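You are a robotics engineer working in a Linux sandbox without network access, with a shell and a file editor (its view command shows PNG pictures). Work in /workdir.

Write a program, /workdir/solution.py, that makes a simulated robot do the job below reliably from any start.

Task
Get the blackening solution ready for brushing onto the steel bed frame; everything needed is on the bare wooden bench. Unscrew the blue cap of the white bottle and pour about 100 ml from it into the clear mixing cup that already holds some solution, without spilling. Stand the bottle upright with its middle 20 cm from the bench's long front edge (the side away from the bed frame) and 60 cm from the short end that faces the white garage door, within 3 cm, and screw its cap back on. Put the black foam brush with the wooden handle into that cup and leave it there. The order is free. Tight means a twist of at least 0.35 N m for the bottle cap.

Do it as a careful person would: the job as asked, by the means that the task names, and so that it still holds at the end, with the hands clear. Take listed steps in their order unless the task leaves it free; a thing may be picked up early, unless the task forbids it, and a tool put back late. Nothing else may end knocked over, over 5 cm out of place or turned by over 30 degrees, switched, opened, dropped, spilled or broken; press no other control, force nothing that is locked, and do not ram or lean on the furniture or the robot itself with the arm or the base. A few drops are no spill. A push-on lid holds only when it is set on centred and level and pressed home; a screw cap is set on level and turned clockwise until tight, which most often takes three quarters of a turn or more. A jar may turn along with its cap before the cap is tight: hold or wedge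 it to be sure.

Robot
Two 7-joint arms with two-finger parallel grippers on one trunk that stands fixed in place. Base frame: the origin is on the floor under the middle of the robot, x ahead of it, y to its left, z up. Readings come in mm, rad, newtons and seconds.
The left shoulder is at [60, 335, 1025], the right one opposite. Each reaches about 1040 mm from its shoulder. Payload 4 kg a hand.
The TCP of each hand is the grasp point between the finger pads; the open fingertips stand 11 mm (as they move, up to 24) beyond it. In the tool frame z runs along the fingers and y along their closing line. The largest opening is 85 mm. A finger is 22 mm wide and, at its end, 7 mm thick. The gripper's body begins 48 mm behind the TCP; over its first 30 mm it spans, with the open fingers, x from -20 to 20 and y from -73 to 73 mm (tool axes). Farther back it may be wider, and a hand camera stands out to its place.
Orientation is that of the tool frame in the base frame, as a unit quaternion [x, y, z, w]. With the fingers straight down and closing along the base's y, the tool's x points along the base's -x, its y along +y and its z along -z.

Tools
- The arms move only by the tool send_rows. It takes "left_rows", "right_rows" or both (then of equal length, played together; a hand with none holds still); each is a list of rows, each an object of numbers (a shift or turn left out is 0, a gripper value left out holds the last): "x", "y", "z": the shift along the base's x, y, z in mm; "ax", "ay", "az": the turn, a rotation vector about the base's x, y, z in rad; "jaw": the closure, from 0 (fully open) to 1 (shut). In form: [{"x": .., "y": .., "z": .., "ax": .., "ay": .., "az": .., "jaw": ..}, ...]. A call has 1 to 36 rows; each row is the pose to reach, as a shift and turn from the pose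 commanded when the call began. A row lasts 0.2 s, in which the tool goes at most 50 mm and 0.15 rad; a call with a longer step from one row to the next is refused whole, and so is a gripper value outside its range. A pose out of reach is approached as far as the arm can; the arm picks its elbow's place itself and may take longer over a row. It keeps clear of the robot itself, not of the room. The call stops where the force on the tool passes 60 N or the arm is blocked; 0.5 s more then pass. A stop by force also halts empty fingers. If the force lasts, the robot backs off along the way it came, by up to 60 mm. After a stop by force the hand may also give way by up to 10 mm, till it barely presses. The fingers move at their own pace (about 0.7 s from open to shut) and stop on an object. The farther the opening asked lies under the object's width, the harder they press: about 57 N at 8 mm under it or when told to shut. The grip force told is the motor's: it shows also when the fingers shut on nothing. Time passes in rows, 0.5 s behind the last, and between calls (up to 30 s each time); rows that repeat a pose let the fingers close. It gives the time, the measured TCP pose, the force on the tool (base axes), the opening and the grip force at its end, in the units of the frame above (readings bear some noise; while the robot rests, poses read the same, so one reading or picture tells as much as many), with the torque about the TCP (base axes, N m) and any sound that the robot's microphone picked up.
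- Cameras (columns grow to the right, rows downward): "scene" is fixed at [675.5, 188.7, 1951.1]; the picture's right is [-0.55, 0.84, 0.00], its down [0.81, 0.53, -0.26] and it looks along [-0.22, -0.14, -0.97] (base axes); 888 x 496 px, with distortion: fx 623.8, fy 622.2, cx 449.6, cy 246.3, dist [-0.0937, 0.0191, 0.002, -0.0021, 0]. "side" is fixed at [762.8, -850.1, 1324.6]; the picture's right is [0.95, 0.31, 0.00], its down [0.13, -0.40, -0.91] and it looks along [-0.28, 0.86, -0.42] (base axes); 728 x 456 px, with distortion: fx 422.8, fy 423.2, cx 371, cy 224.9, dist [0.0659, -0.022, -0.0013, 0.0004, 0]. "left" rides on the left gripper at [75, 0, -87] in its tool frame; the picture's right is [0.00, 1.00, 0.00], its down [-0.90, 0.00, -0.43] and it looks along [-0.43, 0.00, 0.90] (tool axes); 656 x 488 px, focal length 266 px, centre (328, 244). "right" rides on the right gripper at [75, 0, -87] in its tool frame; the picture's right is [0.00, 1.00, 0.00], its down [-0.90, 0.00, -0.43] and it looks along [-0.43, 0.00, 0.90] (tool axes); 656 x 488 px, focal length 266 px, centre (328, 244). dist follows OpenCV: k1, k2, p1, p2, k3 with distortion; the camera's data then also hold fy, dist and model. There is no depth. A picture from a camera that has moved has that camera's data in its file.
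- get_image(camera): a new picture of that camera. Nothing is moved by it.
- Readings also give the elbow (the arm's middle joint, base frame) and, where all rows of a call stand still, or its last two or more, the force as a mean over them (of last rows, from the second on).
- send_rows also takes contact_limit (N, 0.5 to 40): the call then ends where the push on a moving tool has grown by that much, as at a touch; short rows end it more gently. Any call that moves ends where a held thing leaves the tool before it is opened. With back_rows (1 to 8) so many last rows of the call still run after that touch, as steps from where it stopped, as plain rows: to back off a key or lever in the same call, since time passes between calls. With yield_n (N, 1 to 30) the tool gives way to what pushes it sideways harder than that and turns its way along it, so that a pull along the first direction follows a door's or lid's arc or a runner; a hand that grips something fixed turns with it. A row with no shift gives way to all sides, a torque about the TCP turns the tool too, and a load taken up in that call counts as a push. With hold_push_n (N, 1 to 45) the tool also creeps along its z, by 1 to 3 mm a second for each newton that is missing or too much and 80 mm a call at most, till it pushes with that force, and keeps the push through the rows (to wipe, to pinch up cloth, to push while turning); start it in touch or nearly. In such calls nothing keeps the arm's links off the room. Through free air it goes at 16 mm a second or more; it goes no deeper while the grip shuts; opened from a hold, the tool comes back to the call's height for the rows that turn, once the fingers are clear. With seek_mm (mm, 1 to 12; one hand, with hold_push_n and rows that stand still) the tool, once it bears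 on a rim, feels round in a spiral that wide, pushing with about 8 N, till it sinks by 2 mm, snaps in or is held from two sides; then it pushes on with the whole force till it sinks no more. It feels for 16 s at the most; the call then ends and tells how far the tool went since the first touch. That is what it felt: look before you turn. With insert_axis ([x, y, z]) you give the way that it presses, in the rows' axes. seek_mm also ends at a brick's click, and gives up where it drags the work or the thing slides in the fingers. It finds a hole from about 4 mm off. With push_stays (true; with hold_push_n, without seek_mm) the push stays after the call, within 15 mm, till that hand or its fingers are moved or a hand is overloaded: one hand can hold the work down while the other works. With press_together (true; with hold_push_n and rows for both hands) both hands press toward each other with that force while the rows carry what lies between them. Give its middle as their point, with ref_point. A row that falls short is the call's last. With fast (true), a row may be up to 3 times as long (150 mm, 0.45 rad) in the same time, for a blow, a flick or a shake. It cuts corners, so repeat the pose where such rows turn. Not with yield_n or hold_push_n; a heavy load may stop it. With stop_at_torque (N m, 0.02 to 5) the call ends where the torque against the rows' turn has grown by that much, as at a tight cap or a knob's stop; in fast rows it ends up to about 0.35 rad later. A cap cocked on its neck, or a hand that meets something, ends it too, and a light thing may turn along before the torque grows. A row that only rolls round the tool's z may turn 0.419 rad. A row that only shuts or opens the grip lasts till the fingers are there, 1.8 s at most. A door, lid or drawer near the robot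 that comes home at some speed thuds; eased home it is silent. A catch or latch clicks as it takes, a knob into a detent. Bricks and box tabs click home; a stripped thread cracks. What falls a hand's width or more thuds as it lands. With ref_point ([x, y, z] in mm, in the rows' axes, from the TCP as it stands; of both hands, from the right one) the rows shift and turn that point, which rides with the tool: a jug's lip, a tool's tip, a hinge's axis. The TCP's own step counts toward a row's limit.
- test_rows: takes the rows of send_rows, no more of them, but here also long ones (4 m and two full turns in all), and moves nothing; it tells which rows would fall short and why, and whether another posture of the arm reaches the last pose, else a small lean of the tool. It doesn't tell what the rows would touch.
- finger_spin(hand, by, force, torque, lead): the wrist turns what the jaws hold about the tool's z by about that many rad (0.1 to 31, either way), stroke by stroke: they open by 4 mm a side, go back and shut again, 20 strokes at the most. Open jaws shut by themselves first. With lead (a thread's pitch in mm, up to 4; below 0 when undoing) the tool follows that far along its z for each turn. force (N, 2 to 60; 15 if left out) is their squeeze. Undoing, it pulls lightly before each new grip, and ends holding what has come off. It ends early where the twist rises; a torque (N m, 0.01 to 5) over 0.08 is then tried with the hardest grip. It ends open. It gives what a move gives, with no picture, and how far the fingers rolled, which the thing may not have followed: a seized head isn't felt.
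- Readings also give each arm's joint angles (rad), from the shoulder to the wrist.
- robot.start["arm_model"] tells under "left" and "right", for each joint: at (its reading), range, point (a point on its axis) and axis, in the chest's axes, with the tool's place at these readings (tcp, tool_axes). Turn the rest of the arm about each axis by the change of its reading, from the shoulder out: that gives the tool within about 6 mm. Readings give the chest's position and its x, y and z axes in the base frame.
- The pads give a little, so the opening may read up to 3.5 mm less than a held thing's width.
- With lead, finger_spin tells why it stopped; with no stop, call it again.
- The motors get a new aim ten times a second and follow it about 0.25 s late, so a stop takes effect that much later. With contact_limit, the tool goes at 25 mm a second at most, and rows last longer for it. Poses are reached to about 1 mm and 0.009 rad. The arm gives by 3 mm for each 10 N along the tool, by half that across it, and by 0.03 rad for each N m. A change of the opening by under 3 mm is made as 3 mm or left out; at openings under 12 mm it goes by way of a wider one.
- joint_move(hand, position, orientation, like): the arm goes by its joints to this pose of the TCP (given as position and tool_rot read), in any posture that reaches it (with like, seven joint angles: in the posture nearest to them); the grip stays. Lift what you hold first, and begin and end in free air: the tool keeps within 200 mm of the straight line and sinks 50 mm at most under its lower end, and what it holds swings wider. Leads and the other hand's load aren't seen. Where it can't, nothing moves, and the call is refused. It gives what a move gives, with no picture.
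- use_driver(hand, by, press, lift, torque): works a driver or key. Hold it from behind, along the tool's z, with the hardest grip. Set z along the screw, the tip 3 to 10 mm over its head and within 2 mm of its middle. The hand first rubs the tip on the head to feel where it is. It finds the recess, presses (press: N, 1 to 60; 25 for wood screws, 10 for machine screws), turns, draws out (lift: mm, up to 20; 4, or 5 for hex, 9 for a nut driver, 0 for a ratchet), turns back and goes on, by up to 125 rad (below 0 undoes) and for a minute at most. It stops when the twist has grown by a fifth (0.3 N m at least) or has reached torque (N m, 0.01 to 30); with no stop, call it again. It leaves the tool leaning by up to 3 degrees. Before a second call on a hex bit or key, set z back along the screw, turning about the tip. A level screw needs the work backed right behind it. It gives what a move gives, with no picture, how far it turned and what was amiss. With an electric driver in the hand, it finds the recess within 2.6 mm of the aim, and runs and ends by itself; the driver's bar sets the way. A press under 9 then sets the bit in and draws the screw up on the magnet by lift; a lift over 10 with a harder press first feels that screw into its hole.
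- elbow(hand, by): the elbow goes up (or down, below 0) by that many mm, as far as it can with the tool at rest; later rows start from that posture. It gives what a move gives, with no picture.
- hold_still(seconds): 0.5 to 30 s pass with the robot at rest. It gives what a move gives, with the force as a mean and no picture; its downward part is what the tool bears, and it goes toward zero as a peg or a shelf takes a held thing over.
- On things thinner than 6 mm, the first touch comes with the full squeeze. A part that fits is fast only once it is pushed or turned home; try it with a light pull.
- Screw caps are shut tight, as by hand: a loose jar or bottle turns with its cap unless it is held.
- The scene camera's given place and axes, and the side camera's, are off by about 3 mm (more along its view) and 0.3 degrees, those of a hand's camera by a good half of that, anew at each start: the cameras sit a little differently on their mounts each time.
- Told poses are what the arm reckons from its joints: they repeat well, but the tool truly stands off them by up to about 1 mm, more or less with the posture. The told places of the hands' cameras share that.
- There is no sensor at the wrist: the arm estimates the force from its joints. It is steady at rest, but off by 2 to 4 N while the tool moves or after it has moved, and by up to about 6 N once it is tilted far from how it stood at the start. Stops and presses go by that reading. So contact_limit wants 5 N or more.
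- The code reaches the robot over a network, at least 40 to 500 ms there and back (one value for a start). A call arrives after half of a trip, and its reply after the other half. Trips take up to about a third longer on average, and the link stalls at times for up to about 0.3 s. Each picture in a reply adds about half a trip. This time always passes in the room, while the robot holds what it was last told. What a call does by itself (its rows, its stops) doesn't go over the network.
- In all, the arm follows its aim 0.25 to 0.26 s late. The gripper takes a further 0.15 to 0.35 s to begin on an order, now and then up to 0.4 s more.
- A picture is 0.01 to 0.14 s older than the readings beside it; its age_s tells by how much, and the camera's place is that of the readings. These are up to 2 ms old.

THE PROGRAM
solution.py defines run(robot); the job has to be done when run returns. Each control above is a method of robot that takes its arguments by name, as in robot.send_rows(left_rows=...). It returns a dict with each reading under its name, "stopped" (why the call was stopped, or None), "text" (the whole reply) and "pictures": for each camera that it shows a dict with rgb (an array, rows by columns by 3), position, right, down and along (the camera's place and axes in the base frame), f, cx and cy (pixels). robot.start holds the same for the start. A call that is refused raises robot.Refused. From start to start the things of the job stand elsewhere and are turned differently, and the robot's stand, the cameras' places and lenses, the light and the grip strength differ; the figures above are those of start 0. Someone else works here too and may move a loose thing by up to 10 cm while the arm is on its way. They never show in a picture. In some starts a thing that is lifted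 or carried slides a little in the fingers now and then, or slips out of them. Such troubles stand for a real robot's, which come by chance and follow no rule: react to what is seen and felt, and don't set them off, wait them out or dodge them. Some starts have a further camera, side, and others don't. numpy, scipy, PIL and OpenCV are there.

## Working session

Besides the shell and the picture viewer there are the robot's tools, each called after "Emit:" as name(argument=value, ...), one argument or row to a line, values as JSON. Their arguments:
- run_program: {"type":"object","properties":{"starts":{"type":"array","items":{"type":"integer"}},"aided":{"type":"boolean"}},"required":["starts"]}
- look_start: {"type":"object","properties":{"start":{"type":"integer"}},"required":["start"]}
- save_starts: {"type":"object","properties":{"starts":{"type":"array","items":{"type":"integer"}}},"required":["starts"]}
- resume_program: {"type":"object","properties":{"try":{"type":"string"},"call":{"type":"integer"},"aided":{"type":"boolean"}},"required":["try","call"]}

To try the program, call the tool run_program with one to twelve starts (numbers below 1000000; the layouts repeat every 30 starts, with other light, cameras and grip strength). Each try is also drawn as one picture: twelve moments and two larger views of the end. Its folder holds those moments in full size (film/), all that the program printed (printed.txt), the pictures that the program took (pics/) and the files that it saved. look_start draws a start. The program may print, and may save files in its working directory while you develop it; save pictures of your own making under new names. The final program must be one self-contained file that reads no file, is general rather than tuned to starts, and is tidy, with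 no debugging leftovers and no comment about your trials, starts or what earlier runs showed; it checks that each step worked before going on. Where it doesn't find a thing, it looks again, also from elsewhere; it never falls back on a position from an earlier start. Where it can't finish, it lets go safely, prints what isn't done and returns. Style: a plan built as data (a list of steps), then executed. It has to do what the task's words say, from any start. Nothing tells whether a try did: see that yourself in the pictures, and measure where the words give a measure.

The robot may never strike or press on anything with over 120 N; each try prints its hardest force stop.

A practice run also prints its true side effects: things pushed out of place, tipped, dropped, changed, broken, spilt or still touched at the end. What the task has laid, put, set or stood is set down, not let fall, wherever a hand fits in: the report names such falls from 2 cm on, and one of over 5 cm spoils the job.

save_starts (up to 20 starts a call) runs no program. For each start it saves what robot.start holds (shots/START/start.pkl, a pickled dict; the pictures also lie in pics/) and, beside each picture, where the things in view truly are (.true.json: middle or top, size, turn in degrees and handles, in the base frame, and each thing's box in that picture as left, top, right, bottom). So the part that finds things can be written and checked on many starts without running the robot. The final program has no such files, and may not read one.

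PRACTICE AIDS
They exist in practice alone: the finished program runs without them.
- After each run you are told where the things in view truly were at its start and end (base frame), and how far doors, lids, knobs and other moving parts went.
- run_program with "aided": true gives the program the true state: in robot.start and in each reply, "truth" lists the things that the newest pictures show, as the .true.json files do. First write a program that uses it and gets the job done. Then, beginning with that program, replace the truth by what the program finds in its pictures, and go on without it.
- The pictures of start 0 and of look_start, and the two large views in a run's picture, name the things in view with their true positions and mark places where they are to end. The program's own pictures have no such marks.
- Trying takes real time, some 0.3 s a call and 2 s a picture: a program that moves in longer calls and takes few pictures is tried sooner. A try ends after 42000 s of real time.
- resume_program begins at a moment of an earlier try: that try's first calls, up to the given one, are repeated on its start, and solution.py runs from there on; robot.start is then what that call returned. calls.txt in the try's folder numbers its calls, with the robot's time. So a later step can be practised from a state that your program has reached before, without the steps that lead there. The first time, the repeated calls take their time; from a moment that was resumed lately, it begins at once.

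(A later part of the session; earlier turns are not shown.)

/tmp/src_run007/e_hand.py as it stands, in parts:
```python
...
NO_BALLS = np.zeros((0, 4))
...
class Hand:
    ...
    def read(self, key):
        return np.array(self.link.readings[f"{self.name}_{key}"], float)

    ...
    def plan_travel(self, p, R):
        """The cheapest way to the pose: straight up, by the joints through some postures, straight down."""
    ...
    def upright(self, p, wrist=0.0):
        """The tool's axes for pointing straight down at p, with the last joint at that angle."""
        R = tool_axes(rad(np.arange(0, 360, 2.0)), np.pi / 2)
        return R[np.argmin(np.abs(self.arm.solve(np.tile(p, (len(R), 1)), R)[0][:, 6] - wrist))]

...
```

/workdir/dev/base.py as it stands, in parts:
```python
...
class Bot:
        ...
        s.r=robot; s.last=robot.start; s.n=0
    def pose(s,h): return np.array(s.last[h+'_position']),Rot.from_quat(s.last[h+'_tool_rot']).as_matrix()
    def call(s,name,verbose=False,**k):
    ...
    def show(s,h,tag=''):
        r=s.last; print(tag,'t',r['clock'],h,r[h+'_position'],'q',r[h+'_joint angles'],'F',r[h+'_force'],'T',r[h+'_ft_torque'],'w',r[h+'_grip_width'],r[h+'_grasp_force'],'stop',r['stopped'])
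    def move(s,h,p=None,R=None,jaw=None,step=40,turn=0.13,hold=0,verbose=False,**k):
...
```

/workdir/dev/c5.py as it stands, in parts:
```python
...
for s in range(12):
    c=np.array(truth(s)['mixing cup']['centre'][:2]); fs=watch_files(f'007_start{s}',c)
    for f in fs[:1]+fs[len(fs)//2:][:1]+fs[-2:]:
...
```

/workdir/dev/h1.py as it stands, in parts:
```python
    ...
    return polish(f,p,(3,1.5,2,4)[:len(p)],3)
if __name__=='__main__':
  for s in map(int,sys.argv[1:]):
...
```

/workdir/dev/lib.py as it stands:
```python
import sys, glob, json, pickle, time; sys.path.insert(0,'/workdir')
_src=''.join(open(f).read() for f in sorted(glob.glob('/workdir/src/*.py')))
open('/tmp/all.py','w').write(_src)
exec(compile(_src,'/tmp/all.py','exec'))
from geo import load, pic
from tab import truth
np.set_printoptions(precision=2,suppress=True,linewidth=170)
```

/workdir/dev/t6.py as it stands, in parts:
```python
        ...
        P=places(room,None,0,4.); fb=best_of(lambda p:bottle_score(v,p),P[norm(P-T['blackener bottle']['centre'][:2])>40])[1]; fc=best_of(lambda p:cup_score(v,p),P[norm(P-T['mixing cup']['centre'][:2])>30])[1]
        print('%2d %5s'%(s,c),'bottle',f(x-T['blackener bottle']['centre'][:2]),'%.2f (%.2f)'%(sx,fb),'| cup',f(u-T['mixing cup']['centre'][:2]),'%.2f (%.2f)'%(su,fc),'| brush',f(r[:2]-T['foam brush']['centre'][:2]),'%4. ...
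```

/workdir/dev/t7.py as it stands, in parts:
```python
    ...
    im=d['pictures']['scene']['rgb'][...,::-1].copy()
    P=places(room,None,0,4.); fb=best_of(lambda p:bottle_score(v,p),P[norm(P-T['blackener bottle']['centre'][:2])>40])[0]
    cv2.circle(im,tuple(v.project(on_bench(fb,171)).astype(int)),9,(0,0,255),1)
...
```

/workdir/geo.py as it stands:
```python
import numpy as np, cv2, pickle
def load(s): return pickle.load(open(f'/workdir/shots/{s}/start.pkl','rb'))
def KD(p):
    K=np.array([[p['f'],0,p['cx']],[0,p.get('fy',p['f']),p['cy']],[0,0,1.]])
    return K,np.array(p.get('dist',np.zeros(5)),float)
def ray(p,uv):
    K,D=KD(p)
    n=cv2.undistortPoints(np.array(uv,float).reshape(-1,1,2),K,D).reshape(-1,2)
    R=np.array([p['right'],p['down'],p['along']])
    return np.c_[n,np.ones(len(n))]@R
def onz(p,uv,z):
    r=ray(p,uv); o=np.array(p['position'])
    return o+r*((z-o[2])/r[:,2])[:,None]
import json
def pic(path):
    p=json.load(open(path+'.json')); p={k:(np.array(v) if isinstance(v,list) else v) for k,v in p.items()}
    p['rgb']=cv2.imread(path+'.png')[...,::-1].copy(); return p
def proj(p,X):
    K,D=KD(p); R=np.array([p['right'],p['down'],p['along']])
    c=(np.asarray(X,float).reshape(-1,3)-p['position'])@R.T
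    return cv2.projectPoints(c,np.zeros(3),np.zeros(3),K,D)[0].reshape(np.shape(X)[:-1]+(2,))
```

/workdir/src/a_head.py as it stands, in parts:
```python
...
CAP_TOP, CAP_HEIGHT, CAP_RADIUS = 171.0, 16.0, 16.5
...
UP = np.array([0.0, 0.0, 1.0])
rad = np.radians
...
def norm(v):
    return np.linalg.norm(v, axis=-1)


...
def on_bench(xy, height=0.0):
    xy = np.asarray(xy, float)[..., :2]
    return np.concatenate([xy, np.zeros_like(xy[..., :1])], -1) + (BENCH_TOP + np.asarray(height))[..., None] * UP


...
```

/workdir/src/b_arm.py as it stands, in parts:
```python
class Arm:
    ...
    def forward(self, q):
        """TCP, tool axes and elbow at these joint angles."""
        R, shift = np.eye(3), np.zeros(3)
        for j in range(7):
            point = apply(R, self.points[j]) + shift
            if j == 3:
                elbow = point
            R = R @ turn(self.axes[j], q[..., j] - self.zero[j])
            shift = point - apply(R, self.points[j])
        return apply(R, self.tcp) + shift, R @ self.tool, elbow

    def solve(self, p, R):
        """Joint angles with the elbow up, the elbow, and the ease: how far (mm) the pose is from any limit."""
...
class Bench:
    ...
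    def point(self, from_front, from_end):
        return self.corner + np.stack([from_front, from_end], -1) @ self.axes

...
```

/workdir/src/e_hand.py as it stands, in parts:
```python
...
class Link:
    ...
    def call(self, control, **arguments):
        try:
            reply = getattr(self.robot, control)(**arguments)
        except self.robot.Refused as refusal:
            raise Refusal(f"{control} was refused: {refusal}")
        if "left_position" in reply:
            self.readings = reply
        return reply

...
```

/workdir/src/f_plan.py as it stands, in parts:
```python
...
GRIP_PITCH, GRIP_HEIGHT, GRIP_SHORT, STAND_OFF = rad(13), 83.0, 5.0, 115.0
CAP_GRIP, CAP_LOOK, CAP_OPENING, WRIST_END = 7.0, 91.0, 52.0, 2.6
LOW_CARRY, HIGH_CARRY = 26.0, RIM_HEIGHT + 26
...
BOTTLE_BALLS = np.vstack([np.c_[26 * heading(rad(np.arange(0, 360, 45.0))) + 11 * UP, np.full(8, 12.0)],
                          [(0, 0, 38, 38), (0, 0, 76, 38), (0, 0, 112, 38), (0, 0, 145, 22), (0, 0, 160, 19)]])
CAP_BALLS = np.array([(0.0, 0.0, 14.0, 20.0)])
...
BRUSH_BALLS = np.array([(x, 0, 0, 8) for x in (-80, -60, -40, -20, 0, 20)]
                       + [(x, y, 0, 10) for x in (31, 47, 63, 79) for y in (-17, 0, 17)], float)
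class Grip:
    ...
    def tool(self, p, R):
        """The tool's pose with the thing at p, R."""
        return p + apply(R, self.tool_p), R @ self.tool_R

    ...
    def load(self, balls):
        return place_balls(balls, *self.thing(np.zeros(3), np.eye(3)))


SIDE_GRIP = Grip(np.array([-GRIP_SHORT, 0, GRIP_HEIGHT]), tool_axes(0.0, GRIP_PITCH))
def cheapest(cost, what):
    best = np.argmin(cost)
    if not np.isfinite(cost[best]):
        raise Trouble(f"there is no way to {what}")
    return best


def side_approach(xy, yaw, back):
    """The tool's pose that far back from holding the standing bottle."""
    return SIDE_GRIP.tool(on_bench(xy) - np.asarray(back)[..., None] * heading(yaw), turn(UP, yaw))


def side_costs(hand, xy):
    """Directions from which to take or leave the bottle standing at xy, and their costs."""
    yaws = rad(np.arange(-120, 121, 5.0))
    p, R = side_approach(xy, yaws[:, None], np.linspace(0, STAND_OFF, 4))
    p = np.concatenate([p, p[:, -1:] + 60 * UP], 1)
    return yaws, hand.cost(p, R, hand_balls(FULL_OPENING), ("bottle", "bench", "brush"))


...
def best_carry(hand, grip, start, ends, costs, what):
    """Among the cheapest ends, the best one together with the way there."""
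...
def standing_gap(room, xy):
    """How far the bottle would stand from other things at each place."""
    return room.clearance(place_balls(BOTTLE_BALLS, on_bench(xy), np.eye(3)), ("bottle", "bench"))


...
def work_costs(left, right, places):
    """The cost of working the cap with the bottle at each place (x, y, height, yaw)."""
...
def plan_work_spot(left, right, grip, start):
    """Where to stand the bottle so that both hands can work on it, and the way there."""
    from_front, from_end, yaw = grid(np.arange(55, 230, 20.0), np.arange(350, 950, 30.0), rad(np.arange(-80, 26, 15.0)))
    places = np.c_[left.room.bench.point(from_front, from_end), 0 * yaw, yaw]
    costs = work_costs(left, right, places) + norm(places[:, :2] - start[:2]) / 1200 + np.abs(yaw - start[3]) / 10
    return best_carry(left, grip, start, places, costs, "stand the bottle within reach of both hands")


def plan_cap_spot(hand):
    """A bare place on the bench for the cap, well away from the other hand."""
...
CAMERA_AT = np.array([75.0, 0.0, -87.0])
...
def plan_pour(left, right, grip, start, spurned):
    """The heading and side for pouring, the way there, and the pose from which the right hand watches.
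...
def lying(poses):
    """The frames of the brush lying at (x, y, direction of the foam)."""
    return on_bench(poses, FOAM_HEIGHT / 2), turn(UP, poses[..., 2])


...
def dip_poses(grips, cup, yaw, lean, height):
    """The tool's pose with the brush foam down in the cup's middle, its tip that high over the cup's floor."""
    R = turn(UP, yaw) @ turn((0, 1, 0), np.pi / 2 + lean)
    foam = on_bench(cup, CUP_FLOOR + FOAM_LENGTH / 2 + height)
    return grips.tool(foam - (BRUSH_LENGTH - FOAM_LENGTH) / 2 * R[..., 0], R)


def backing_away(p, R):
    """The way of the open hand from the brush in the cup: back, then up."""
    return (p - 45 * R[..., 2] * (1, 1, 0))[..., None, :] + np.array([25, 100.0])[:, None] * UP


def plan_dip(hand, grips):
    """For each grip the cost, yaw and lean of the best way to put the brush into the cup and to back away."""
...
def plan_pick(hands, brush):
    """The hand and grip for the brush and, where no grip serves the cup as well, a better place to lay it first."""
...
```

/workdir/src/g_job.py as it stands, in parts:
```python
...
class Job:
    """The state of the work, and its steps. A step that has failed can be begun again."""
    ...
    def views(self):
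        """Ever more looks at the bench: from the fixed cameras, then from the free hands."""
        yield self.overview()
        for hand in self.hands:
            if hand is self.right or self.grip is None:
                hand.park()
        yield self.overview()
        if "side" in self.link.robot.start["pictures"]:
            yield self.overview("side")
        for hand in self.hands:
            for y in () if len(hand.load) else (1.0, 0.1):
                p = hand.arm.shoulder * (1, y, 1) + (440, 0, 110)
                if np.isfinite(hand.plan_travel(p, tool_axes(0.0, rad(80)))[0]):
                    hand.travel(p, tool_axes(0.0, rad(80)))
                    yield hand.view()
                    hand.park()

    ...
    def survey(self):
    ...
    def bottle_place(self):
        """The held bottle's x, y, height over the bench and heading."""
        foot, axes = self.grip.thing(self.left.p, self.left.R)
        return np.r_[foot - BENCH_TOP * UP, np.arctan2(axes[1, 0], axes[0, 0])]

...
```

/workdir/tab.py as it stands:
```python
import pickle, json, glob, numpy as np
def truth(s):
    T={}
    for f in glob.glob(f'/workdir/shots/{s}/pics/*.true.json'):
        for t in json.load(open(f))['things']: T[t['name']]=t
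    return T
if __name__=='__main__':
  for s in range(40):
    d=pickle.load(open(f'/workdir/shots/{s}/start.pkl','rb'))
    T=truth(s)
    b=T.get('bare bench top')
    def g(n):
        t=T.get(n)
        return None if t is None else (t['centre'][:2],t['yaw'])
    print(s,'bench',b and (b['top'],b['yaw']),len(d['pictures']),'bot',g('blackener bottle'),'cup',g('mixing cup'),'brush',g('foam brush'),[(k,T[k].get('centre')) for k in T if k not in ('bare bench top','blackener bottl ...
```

```bash
cd /workdir && cat > dev/p1.py <<'EOF'
# offline planner test on saved starts
from lib import *
class Fake:
    class Refused(Exception): pass
    def __init__(s,d): s.start=d
    def get_image(s,camera): return {'pictures':s.start['pictures']}
def put(hand,p,R,width=None):
    q,e,_=hand.arm.solve(p,R); r=hand.link.readings
    r[hand.name+'_position']=p; r[hand.name+'_tool_rot']=Rotation.from_matrix(R).as_quat(); r[hand.name+'_joint angles']=q; r[hand.name+'_elbow']=e
    if width is not None: r[hand.name+'_grip_width']=width
def trav(hand,p,R):
    c=hand.plan_travel(p,R); dq=np.abs(np.diff(np.vstack([hand.read('joint angles'),c[3]]),axis=0)).max(1).sum(); put(hand,p,R); return '%.1f(%d,%d,%.1f%s)'%(*c[:3],dq,'v'*(len(c[3])-1))
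def park(h):
    rest=h.arm.shoulder + (305, np.sign(h.arm.shoulder[1]) * 215, 130)
    return trav(h,rest,h.upright(rest))
import lib; lib.note=lambda *a:None
def setup(s):
    d=load(s); job=Job(Fake(d)); job.link.readings=dict(d); job.survey(); return job
def hold(job): job.grip=SIDE_GRIP; job.left.load=SIDE_GRIP.load(BOTTLE_BALLS); job.room.bottle=None
if __name__=='__main__':
  for s in map(int,sys.argv[1:]):
    t=time.time(); job=setup(s); L,Rr=job.hands; room=job.room; out=['%2d'%s]; T=truth(s)
    out+=['err b%.0f c%.0f br%.0f'%tuple(norm(np.array(T[n]['centre'][:2])-getattr(room,k)[:2]) for n,k in (('blackener bottle','bottle'),('mixing cup','cup'),('foam brush','brush')))]
    try:
        out+=[park(Rr)]; yaws,costs=side_costs(L,room.bottle); k=cheapest(costs+np.abs(yaws-rad(-35))/8,'take'); yaw=yaws[k]
        out+=['take %.0f %.1f'%(np.degrees(yaw),costs[k]),trav(L,*side_approach(room.bottle,yaw,STAND_OFF))]
        put(L,*side_approach(room.bottle,yaw,0.),68.5); hold(job); place=job.bottle_place()
        c=work_costs(L,Rr,place[None])[0]; out+=['here %.1f'%c]
        if c>=0.9:
            place,(p,R)=plan_work_spot(L,Rr,job.grip,place); put(L,*side_approach(place[:2],place[3],0.)); out+=['->%d,%d,%d %.1f lift %d'%(*place[:2],np.degrees(place[3]),work_costs(L,Rr,place[None])[0],p[0,2]-883)]
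        over=on_bench(place,CAP_TOP+CAP_LOOK); Rr.link.readings['right_grip_width']=52; out+=[trav(Rr,over,Rr.upright(over,0.54))]; Rr.load=CAP_BALLS; put(Rr,over,Rr.upright(over,0),33)
        xy=plan_cap_spot(Rr); out+=['cap %d,%d'%tuple(xy),trav(Rr,on_bench(xy,75),Rr.upright(on_bench(xy,75)))]; Rr.load=NO_BALLS; room.cap=xy; put(Rr,on_bench(xy,107),Rr.R,52)
        out+=[park(Rr)]
        lib.note=lambda *a:out.append(' '.join(map(str,a[:1])))
        yaw,side,way,watch=plan_pour(L,Rr,job.grip,job.bottle_place(),[]); lib.note=lambda *a:None
        put(L,way[0][-1],way[1][-1]); eye=watch[0]+watch[1]@CAMERA_AT
        out+=['eye %d %d'%(norm(eye[:2]-room.cup),eye[2]-800),trav(Rr,*watch),park(Rr)]
        place,(p,R)=plan_work_spot(L,Rr,job.grip,job.bottle_place()); put(L,*side_approach(place[:2],place[3],0.)); out+=['\n      ->%d,%d,%d %.1f'%(*place[:2],np.degrees(place[3]),work_costs(L,Rr,place[None])[0])]
        over=on_bench(xy,CAP_HEIGHT+2+CAP_LOOK); out+=[trav(Rr,over,Rr.upright(over,0.54))]; put(Rr,over,Rr.upright(over,-2.6),33); Rr.load=CAP_BALLS; room.cap=None
        over=on_bench(place,CAP_TOP+CAP_LOOK); out+=[trav(Rr,over,Rr.upright(over,WRIST_END))]; Rr.load=NO_BALLS; out+=[park(Rr)]
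        goal=room.bench.point(200.,600.); yaws,costs=side_costs(L,goal); ends=np.c_[np.tile(goal,(len(yaws),1)),0*yaws,yaws]
        e,(p,R)=best_carry(L,job.grip,place,ends,costs+np.abs(yaws-place[3])/8,'goal'); out+=['goal gap %d yaw %d lift %d'%(standing_gap(room,goal),np.degrees(e[3]),p[0,2]-883)]
        job.grip=None; L.load=NO_BALLS; room.bottle=goal; put(L,*side_approach(goal,e[3],STAND_OFF),85); out+=[park(L)]
        lib.note=lambda *a:out.append(' '.join(map(str,a[:2])))
        for _ in range(2):
            hand,grip,stop=plan_pick(job.hands,room.brush)
            if stop is None: break
            p,R=grip.tool(*lying(room.brush)); put(hand,p+40*UP,R,11); hand.load=grip.load(BRUSH_BALLS); room.brush=None
            p,R=grip.tool(*lying(stop)); out+=['relay',trav(hand,p+50*UP,R)]; hand.load=NO_BALLS; room.brush=stop; put(hand,p-100*R[:,2],R,64); out+=[park(hand)]
        lib.note=lambda *a:None
        p,R=grip.tool(*lying(room.brush)); out+=[trav(hand,p-100*R[:,2],R)]; put(hand,p+40*UP,R,11); hand.load=grip.load(BRUSH_BALLS); room.brush=None
        c,yaw,lean=(v[0] for v in plan_dip(hand,grip[None])); out+=['dip %.1f %d %d'%(c,np.degrees(yaw),np.degrees(lean)),trav(hand,*dip_poses(grip,room.cup,yaw,lean,HIGH_CARRY))]
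        hand.load=NO_BALLS; room.dipped=True; p,R=dip_poses(grip,room.cup,yaw,lean,0); put(hand,backing_away(p,R)[-1],R,64); out+=[park(hand)]
    except Trouble as e: out+=['TROUBLE',str(e)]
    print(*out,'t%.0f'%(time.time()-t),flush=True)
EOF
cd dev && (python3 p1.py $(seq 0 14) > /tmp/a.txt 2>&1 & python3 p1.py $(seq 15 29) > /tmp/b.txt 2>&1; wait; cat /tmp/a.txt /tmp/b.txt)
```

```text
 0 err b2 c3 br2 0.3(0,0,1.2) take 0 0.0 0.7(0,180,2.9) here 0.8 0.5(0,0,1.9) cap 573,-491 0.6(0,110,0.8) 0.2(0,0,0.5) pour plan cost 0.66 yaw -59 side -1 eye 125 320 0.5(0,0,1.3) 0.5(0,0,1.3) 
      ->548,-41,-65 0.0 0.2(0,0,0.5) 0.7(0,50,5.2) 0.4(0,0,1.1) goal gap 39 yaw -55 lift 26 0.9(260,0,3.0) brush direct 0.00 right 0.7(0,50,5.0) dip 0.0 192 0 1.1(180,110,3.4v) 1.3(0,0,3.3v) t5
 1 err b7 c5 br6 0.2(0,0,1.3) take -25 0.0 0.6(0,110,2.9) here inf ->589,-138,-20 0.0 lift 26 0.4(0,50,1.9) cap 574,-438 0.3(50,50,0.6) 0.2(0,0,0.6) pour plan cost 0.53 yaw -20 side 1 eye 100 277 0.6(0,50,1.4) 0.6(50,0,1.4) 
      ->569,-108,-20 0.0 0.2(0,0,0.6) 0.7(0,50,5.2) 0.3(0,0,1.0) goal gap 39 yaw 0 lift 26 0.8(180,0,3.0) brush direct 0.00 right 0.4(0,0,2.7) dip 0.0 192 0 0.9(260,50,1.9) 0.9(50,0,2.8) t4
 2 err b1 c2 br1 0.2(0,0,0.8) take -30 0.0 0.5(0,110,2.5) here inf ->601,-193,-35 0.0 lift 26 0.4(0,50,1.8) cap 626,-493 0.3(50,50,0.5) 0.2(0,0,0.6) pour plan cost 0.14 yaw -50 side 1 eye 100 277 0.4(0,50,1.1) 0.4(50,0,1.2) 
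      ->601,-133,-50 0.0 0.2(0,0,0.8) 0.7(0,50,5.2) 0.3(0,0,1.0) goal gap 30 yaw 0 lift 26 0.8(180,0,2.8) brush direct 0.00 right 0.3(0,0,1.3) dip 0.0 168 0 1.3(110,50,4.3v) 0.8(110,0,3.1) t5
 3 err b9 c10 br9 0.3(0,0,1.2) take -55 0.0 0.6(0,50,3.0) here inf ->629,-218,-50 0.1 lift 26 0.4(0,50,1.9) cap 674,-508 0.3(50,50,0.5) 0.2(0,0,0.8) pour plan cost 0.06 yaw -29 side 1 eye 100 277 0.6(0,50,1.3) 0.6(50,0,1.3) 
      ->629,-218,-35 0.1 0.2(0,0,0.8) 0.6(0,50,5.2) 0.3(0,0,0.8) goal gap 35 yaw -35 lift 26 0.8(180,0,2.8) brush direct 0.31 right 0.6(0,0,4.4) dip 0.2 192 0 1.2(110,180,2.8v) 0.9(110,0,2.9) t4
 4 err b9 c8 br9 0.3(0,0,1.2) take 10 0.0 0.6(0,50,3.0) here inf ->632,-198,10 0.1 lift 26 0.4(0,0,1.9) cap 647,-638 0.4(50,50,0.7) 0.2(0,0,0.8) pour plan cost 0.07 yaw -29 side 1 eye 100 277 0.6(0,50,1.3) 0.6(50,0,1.3) 
      ->632,-198,-35 0.1 0.2(0,0,0.8) 0.7(0,50,5.2) 0.3(0,0,0.8) goal gap 35 yaw -35 lift 26 0.7(180,0,2.9) brush direct 0.27 right 0.3(0,0,1.4) dip 0.2 228 0 0.9(110,110,3.0v) 0.8(110,0,2.8) t4
 5 err b7 c8 br8 0.3(0,0,1.2) take -60 0.0 0.7(0,180,3.1) here inf ->629,-196,-65 0.1 lift 26 0.4(0,50,1.9) cap 672,-536 0.3(50,50,0.6) 0.2(0,0,0.8) pour plan cost 0.19 yaw -29 side 1 eye 100 277 0.5(0,50,1.1) 0.5(50,0,1.1) 
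      ->629,-196,-35 0.1 0.2(0,0,0.8) 0.7(0,50,5.2) 0.3(0,0,0.8) goal gap 80 yaw -35 lift 26 0.7(180,0,2.9) brush direct 0.00 right 0.2(0,0,1.0) dip 0.0 180 0 1.0(180,50,3.2) 0.8(50,0,2.8) t4
 6 err b7 c7 br6 0.3(0,0,1.2) take 30 0.0 0.7(0,50,3.2) here inf ->580,-100,10 0.0 lift 26 0.4(0,0,1.9) cap 670,-430 0.3(50,50,0.6) 0.2(0,0,0.7) pour plan cost 0.19 yaw -40 side 1 eye 100 277 0.6(0,50,1.5) 0.6(50,0,1.5) 
      ->600,-130,-50 0.0 0.2(0,0,0.7) 0.6(0,50,5.2) 0.3(0,0,1.0) goal gap 74 yaw -50 lift 26 0.8(110,0,2.9) brush direct 0.00 right 0.2(0,0,0.5) dip 0.0 204 0 1.2(260,50,3.9) 0.8(50,0,2.6) t4
 7 err b8 c7 br9 0.3(0,0,1.2) take -5 0.0 0.7(0,110,2.8) here 0.1 0.4(0,50,1.9) cap 626,-444 0.4(50,50,0.7) 0.2(0,0,0.6) pour plan cost 0.24 yaw -59 side 1 eye 100 277 0.4(0,50,1.1) 0.4(50,0,1.2) 
      ->601,-154,-50 0.0 0.2(0,0,0.8) 0.6(0,50,5.2) 0.3(0,0,0.9) goal gap 65 yaw 5 lift 26 0.8(180,0,2.9) brush direct 0.28 right 0.4(0,0,1.6) dip 0.2 264 0 1.1(180,180,3.3v) 0.9(110,0,3.3) t4
 8 err b3 c4 br5 0.3(0,0,1.2) take 0 0.0 0.6(0,50,2.8) here inf ->627,-220,-5 0.1 lift 26 0.4(0,0,1.9) cap 672,-530 0.3(50,50,0.5) 0.2(0,0,0.8) pour plan cost 0.14 yaw -50 side 1 eye 100 277 0.6(0,50,1.3) 0.6(50,0,1.3) 
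      ->627,-190,-50 0.1 0.2(0,0,0.8) 0.7(0,50,5.2) 0.3(0,0,0.9) goal gap 47 yaw -50 lift 26 0.8(180,0,2.8) brush direct inf left brush relay 1.56 right relay 0.7(110,0,0.6) 0.2(0,0,0.6) brush direct 0.00 right 0.5(0,0,3.7) dip 0.0 192 0 0.8(50,50,2.4v) 0.8(50,0,2.8) t4
 9 err b2 c2 br5 0.3(0,0,2.1) take -10 0.0 0.6(0,110,2.8) here 0.3 0.4(0,50,1.8) cap 626,-402 0.3(50,50,0.5) 0.2(0,0,0.6) pour plan cost 0.10 yaw -40 side 1 eye 100 277 0.4(0,50,1.5) 0.4(50,0,0.8) 
      ->600,-152,-35 0.0 0.2(0,0,1.0) 0.6(0,50,5.2) 0.3(0,0,0.9) goal gap 47 yaw 25 lift 26 0.9(110,0,3.1) brush direct 0.17 right 0.5(0,50,2.2) dip 0.0 156 0 1.2(110,110,3.2v) 0.8(50,0,3.2) t4
10 err b3 c4 br2 0.2(0,0,0.7) take -5 0.0 0.6(0,110,2.9) here inf ->601,-126,-5 0.0 lift 26 0.4(0,0,1.8) cap 624,-446 0.3(50,50,0.6) 0.2(0,0,0.6) pour plan cost 0.12 yaw -40 side 1 eye 100 277 0.5(0,50,1.2) 0.5(50,0,1.2) 
      ->601,-126,-35 0.0 0.2(0,0,0.6) 0.7(0,50,5.2) 0.3(0,0,1.0) goal gap 30 yaw -45 lift 26 0.8(180,0,3.0) brush direct 0.44 right 0.3(0,0,0.8) dip 0.2 180 0 1.0(110,50,5.6v) 0.9(110,0,3.1) t4
11 err b3 c3 br3 0.3(0,0,1.2) take -80 0.0 0.6(0,50,3.0) here inf ->551,-51,-80 0.0 lift 26 0.4(0,0,1.9) cap 575,-561 0.5(50,110,0.9) 0.2(0,0,0.6) pour plan cost 0.42 yaw -10 side 1 eye 120 264 0.8(50,110,1.5) 0.8(110,50,1.5) 
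      ->571,-81,-5 0.0 0.2(0,0,0.6) 0.7(0,50,5.2) 0.3(0,0,1.1) goal gap 27 yaw 0 lift 26 0.8(180,0,2.9) brush direct 0.00 right 0.5(0,0,4.1) dip 0.0 228 0 1.1(260,110,3.1) 0.8(110,0,2.2) t3
12 err b3 c5 br1 0.3(0,0,1.2) take -35 0.0 0.5(0,50,2.9) here inf ->630,-192,-35 0.1 lift 26 0.4(0,50,1.9) cap 675,-492 0.3(50,50,0.5) 0.2(0,0,0.8) pour plan cost 0.33 yaw -20 side 1 eye 120 264 0.6(0,50,1.4) 0.6(50,0,1.4) 
      ->630,-192,-20 0.1 0.2(0,0,0.8) 0.6(0,50,5.2) 0.3(0,0,0.8) goal gap 30 yaw -20 lift 26 0.7(110,0,2.9) brush direct 0.25 right 0.4(0,0,2.5) dip 0.2 228 0 0.8(180,50,1.6v) 0.8(110,0,2.6) t4
13 err b4 c4 br5 0.2(0,0,0.9) take -10 0.0 0.6(0,110,2.8) here inf ->598,-149,-5 0.0 lift 26 0.4(0,0,1.8) cap 623,-559 0.4(50,50,0.7) 0.2(0,0,0.7) pour plan cost 0.14 yaw -50 side 1 eye 100 277 0.4(0,50,1.5) 0.4(50,0,0.9) 
      ->598,-119,-50 0.0 0.2(0,0,1.0) 0.7(0,50,5.2) 0.3(0,0,1.0) goal gap 30 yaw -20 lift 26 0.7(180,0,2.9) brush direct 0.00 right 0.3(0,0,1.5) dip 0.0 168 0 1.0(260,50,3.0) 0.8(110,0,3.1) t4
14 err b7 c9 br7 0.3(0,0,1.1) take -15 0.0 0.6(0,180,2.6) here 0.9 ->602,-148,-20 0.0 lift 26 0.4(0,50,1.8) cap 626,-598 0.4(50,50,0.8) 0.2(0,0,0.7) pour plan cost 0.14 yaw -50 side 1 eye 100 277 0.5(0,50,1.3) 0.5(50,0,1.1) 
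      ->602,-148,-50 0.0 0.2(0,0,0.8) 0.7(0,50,5.2) 0.3(0,0,0.9) goal gap 57 yaw -50 lift 26 0.9(260,0,2.9) brush direct 0.00 right 0.3(0,0,2.4) dip 0.0 180 0 1.0(260,50,2.3) 0.9(110,0,3.0) t4
15 err b6 c6 br3 0.3(0,0,1.2) take 20 0.0 0.7(0,50,3.1) here inf ->630,-207,10 0.1 lift 26 0.4(0,0,1.8) cap 660,-587 0.4(50,110,0.6) 0.4(110,0,0.8) pour plan cost 0.16 yaw -59 side 1 eye 100 277 0.6(0,50,1.5) 0.6(50,0,1.5) 
      ->630,-207,-65 0.1 0.4(0,110,0.9) 0.8(50,50,5.2) 0.3(0,0,0.8) goal gap 50 yaw -40 lift 26 0.8(180,0,2.9) brush direct inf left brush relay 1.89 right relay 0.5(50,180,0.5) 0.3(0,0,0.8) brush direct 0.00 right 0.5(0,110,1.1) dip 0.0 192 0 0.8(180,50,2.3v) 0.8(50,0,2.8) t4
16 err b9 c9 br9 0.3(0,0,1.2) take -20 0.0 0.6(0,110,2.8) here inf ->593,-133,-20 0.0 lift 26 0.4(0,50,1.8) cap 608,-633 0.4(50,50,0.9) 0.2(0,0,0.7) pour plan cost 0.22 yaw -59 side 1 eye 100 277 0.5(0,50,1.5) 0.5(50,0,1.5) 
      ->593,-133,-50 0.0 0.2(0,0,0.7) 0.7(0,50,5.2) 0.3(0,0,1.0) goal gap 53 yaw -10 lift 26 0.8(180,0,3.0) brush direct 0.00 right 0.2(0,0,0.7) dip 0.0 192 0 1.1(260,50,4.0v) 0.9(110,0,3.0) t4
17 err b3 c4 br4 0.3(0,0,1.6) take -35 0.0 0.5(0,110,2.8) here inf ->599,-194,-35 0.0 lift 26 0.4(0,50,1.8) cap 623,-594 0.4(50,50,0.7) 0.2(0,0,0.7) pour plan cost 0.06 yaw -29 side 1 eye 100 277 0.4(0,50,1.3) 0.4(50,0,0.9) 
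      ->600,-134,-35 0.0 0.2(0,0,0.9) 0.7(0,50,5.2) 0.3(0,0,1.0) goal gap 39 yaw 10 lift 26 0.8(180,0,2.9) brush direct 0.00 right 0.6(0,0,4.6) dip 0.0 156 0 0.9(110,50,2.8v) 0.9(50,0,3.2) t4
18 err b8 c7 br7 0.2(0,0,0.6) take -95 0.9 1.0(0,110,3.9) here inf ->598,-338,-65 0.0 lift 50 0.3(0,50,1.9) cap 623,-628 0.3(50,50,0.5) 0.2(0,0,0.8) pour plan cost 0.34 yaw -59 side 1 eye 100 277 0.4(0,50,1.6) 0.4(50,0,0.9) 
      ->578,-98,-5 0.1 0.2(0,0,1.1) 0.7(0,50,5.2) 0.3(0,0,1.0) goal gap 30 yaw 35 lift 26 1.0(110,0,3.2) brush direct 0.00 right 0.4(0,0,2.1) dip 0.0 276 0 1.0(260,50,2.5) 0.8(50,0,3.2) t6
19 err b6 c4 br8 0.3(0,0,2.6) take -35 0.0 0.6(0,110,2.8) here 1.1 ->612,-244,-35 0.0 lift 26 0.4(0,50,1.9) cap 578,-644 0.4(50,50,0.7) 0.2(0,0,0.7) pour plan cost 0.12 yaw -50 side 1 eye 100 277 0.4(0,50,1.6) 0.4(50,0,0.8) 
      ->552,-184,-50 0.0 0.2(0,0,1.1) 0.7(0,50,5.2) 0.3(0,0,0.9) goal gap 47 yaw 29 lift 26 1.0(110,0,3.3) brush direct 0.00 right 0.2(0,0,1.1) dip 0.0 156 0 1.1(260,50,3.5) 0.8(110,0,3.2) t3
20 err b2 c4 br2 0.3(0,0,1.3) take 15 0.0 0.8(0,110,3.2) here inf ->577,-49,10 0.1 lift 26 0.4(0,0,1.8) cap 622,-379 0.3(50,50,0.6) 0.2(0,0,0.6) pour plan cost 0.27 yaw -50 side 1 eye 100 277 0.5(0,50,1.4) 0.5(50,0,1.4) 
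      ->577,-49,-65 0.1 0.2(0,0,0.6) 0.7(0,50,5.2) 0.4(0,0,1.1) goal gap 50 yaw -5 lift 26 0.7(180,0,2.9) brush direct 0.00 right 0.5(0,0,3.5) dip 0.0 192 0 1.0(260,50,2.1) 1.8(0,0,3.3v) t4
21 err b7 c9 br5 0.3(0,0,1.3) take 15 0.0 0.7(0,110,3.1) here inf ->584,-109,10 0.0 lift 26 0.4(0,0,1.9) cap 628,-479 0.4(50,50,0.7) 0.2(0,0,0.6) pour plan cost 0.18 yaw -40 side 1 eye 100 277 0.5(0,50,1.2) 0.5(50,0,1.1) 
      ->603,-139,-50 0.0 0.2(0,0,0.8) 0.7(0,50,5.2) 0.3(0,0,1.0) goal gap 47 yaw -5 lift 26 0.7(180,0,2.9) brush direct 0.00 right 0.3(0,0,1.5) dip 0.0 180 0 1.0(260,50,2.9) 0.9(110,0,3.0) t4
22 err b8 c8 br8 0.2(0,0,0.6) take -65 0.0 0.7(0,180,3.1) here inf ->578,-90,-65 0.0 lift 26 0.4(0,50,1.8) cap 622,-480 0.4(50,50,0.7) 0.2(0,0,0.6) pour plan cost 0.06 yaw -29 side 1 eye 100 277 0.5(0,50,1.2) 0.5(50,0,1.2) 
      ->598,-150,-35 0.0 0.2(0,0,0.6) 0.7(0,50,5.2) 0.3(0,0,0.9) goal gap 76 yaw -40 lift 26 0.8(180,0,2.9) brush direct 0.00 right 0.5(0,0,4.4) dip 0.0 192 0 1.0(260,110,1.8) 0.8(50,0,2.7) t4
23 err b1 c1 br1 0.3(0,0,1.1) take -55 0.0 0.8(0,50,3.2) here inf ->631,-220,-50 0.1 lift 50 0.4(0,50,1.8) cap 676,-510 0.3(50,50,0.5) 0.2(0,0,0.8) pour plan cost 0.06 yaw -29 side 1 eye 100 277 0.4(0,50,1.3) 0.4(50,0,0.9) 
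      ->631,-220,-35 0.1 0.2(0,0,0.9) 0.6(0,50,5.2) 0.3(0,0,0.8) goal gap 30 yaw 20 lift 26 0.9(180,0,2.9) brush direct inf left brush relay 1.32 left relay 0.6(180,180,0.5) 0.3(0,0,0.9) brush direct 0.00 left 0.2(0,0,0.6) dip 0.0 108 0 0.9(180,50,2.6) 0.7(0,0,3.2) t6
24 err b4 c5 br9 0.3(0,0,1.2) take 15 0.0 0.6(0,110,2.9) here inf ->600,-140,10 0.0 lift 26 0.4(0,0,1.9) cap 626,-500 0.4(50,50,0.6) 0.2(0,0,0.6) pour plan cost 0.23 yaw -50 side 1 eye 100 277 0.5(0,50,1.4) 0.5(50,0,1.4) 
      ->600,-140,-50 0.0 0.2(0,0,0.6) 0.7(0,50,5.2) 0.3(0,0,1.0) goal gap 30 yaw -5 lift 26 0.7(180,0,2.9) brush direct 0.00 right 0.3(0,0,1.9) dip 0.0 192 0 1.2(260,110,2.2) 1.6(0,0,3.3v) t4
25 err b1 c1 br3 0.3(0,0,1.2) take -50 0.0 0.6(0,50,2.9) here inf ->598,-122,-50 0.0 lift 26 0.4(0,50,1.9) cap 621,-482 0.3(50,50,0.6) 0.2(0,0,0.6) pour plan cost 0.10 yaw -40 side 1 eye 100 277 0.5(0,50,1.3) 0.5(50,0,1.3) 
      ->598,-122,-50 0.0 0.2(0,0,0.6) 0.7(0,50,5.2) 0.3(0,0,1.0) goal gap 27 yaw -50 lift 26 0.8(180,0,2.9) brush direct 0.00 right 0.2(0,0,0.9) dip 0.0 180 0 1.1(180,50,4.1v) 1.2(0,0,3.1v) t4
26 err b5 c5 br7 0.2(0,0,1.2) take 5 0.0 0.7(0,50,3.1) here 0.9 ->581,-103,10 0.0 lift 26 0.4(0,0,1.9) cap 626,-433 0.3(50,50,0.6) 0.2(0,0,0.6) pour plan cost 0.08 yaw -29 side 1 eye 100 277 0.5(0,50,1.3) 0.4(50,0,0.9) 
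      ->581,-103,-20 0.0 0.2(0,0,0.9) 0.7(0,50,5.2) 0.3(0,0,1.0) goal gap 35 yaw -14 lift 26 0.8(260,0,2.9) brush direct 0.00 right 0.2(0,0,0.7) dip 0.0 156 0 1.1(180,50,4.2v) 0.9(50,0,3.2) t4
27 err b6 c6 br5 0.3(0,0,1.2) take 5 0.0 0.6(0,110,2.8) here inf ->627,-194,10 0.1 lift 26 0.4(0,0,1.9) cap 672,-574 0.4(50,50,0.6) 0.2(0,0,0.8) pour plan cost 0.17 yaw -40 side 1 eye 100 277 0.6(0,50,1.4) 0.6(50,0,1.4) 
      ->627,-194,-50 0.1 0.2(0,0,0.8) 0.7(0,50,5.2) 0.3(0,0,0.8) goal gap 43 yaw -45 lift 26 0.7(110,0,2.8) brush direct 0.25 right 0.3(0,0,1.7) dip 0.2 228 0 1.0(180,110,2.6v) 0.8(110,0,2.9) t4
28 err b6 c7 br5 0.2(0,0,0.7) take 0 0.0 0.6(0,110,2.8) here inf ->632,-203,-5 0.1 lift 26 0.4(0,0,1.8) cap 676,-503 0.3(50,50,0.5) 0.2(0,0,0.8) pour plan cost 0.06 yaw -29 side 1 eye 100 277 0.5(0,50,1.2) 0.4(50,0,0.9) 
      ->632,-203,-35 0.1 0.2(0,0,0.8) 0.6(0,50,5.2) 0.3(0,0,0.8) goal gap 43 yaw 10 lift 26 0.8(180,0,2.8) brush direct 0.87 right 0.9(0,0,4.5) dip 0.2 180 0 1.6(0,110,2.6v) 0.8(110,0,3.0) t5
29 err b8 c10 br6 0.2(0,0,0.6) take -55 0.0 0.7(0,180,3.2) here inf ->627,-164,-50 0.1 lift 26 0.4(0,50,1.8) cap 671,-494 0.3(50,50,0.5) 0.2(0,0,0.8) pour plan cost 0.24 yaw -20 side 1 eye 100 277 0.5(0,50,1.3) 0.5(50,0,1.3) 
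      ->627,-164,-20 0.1 0.2(0,0,0.7) 0.7(0,50,5.2) 0.3(0,0,0.9) goal gap 79 yaw -20 lift 26 0.7(180,0,2.9) brush direct 0.00 right 0.5(0,0,4.3) dip 0.0 192 0 1.0(260,110,1.8) 0.7(50,0,2.6) t4
```

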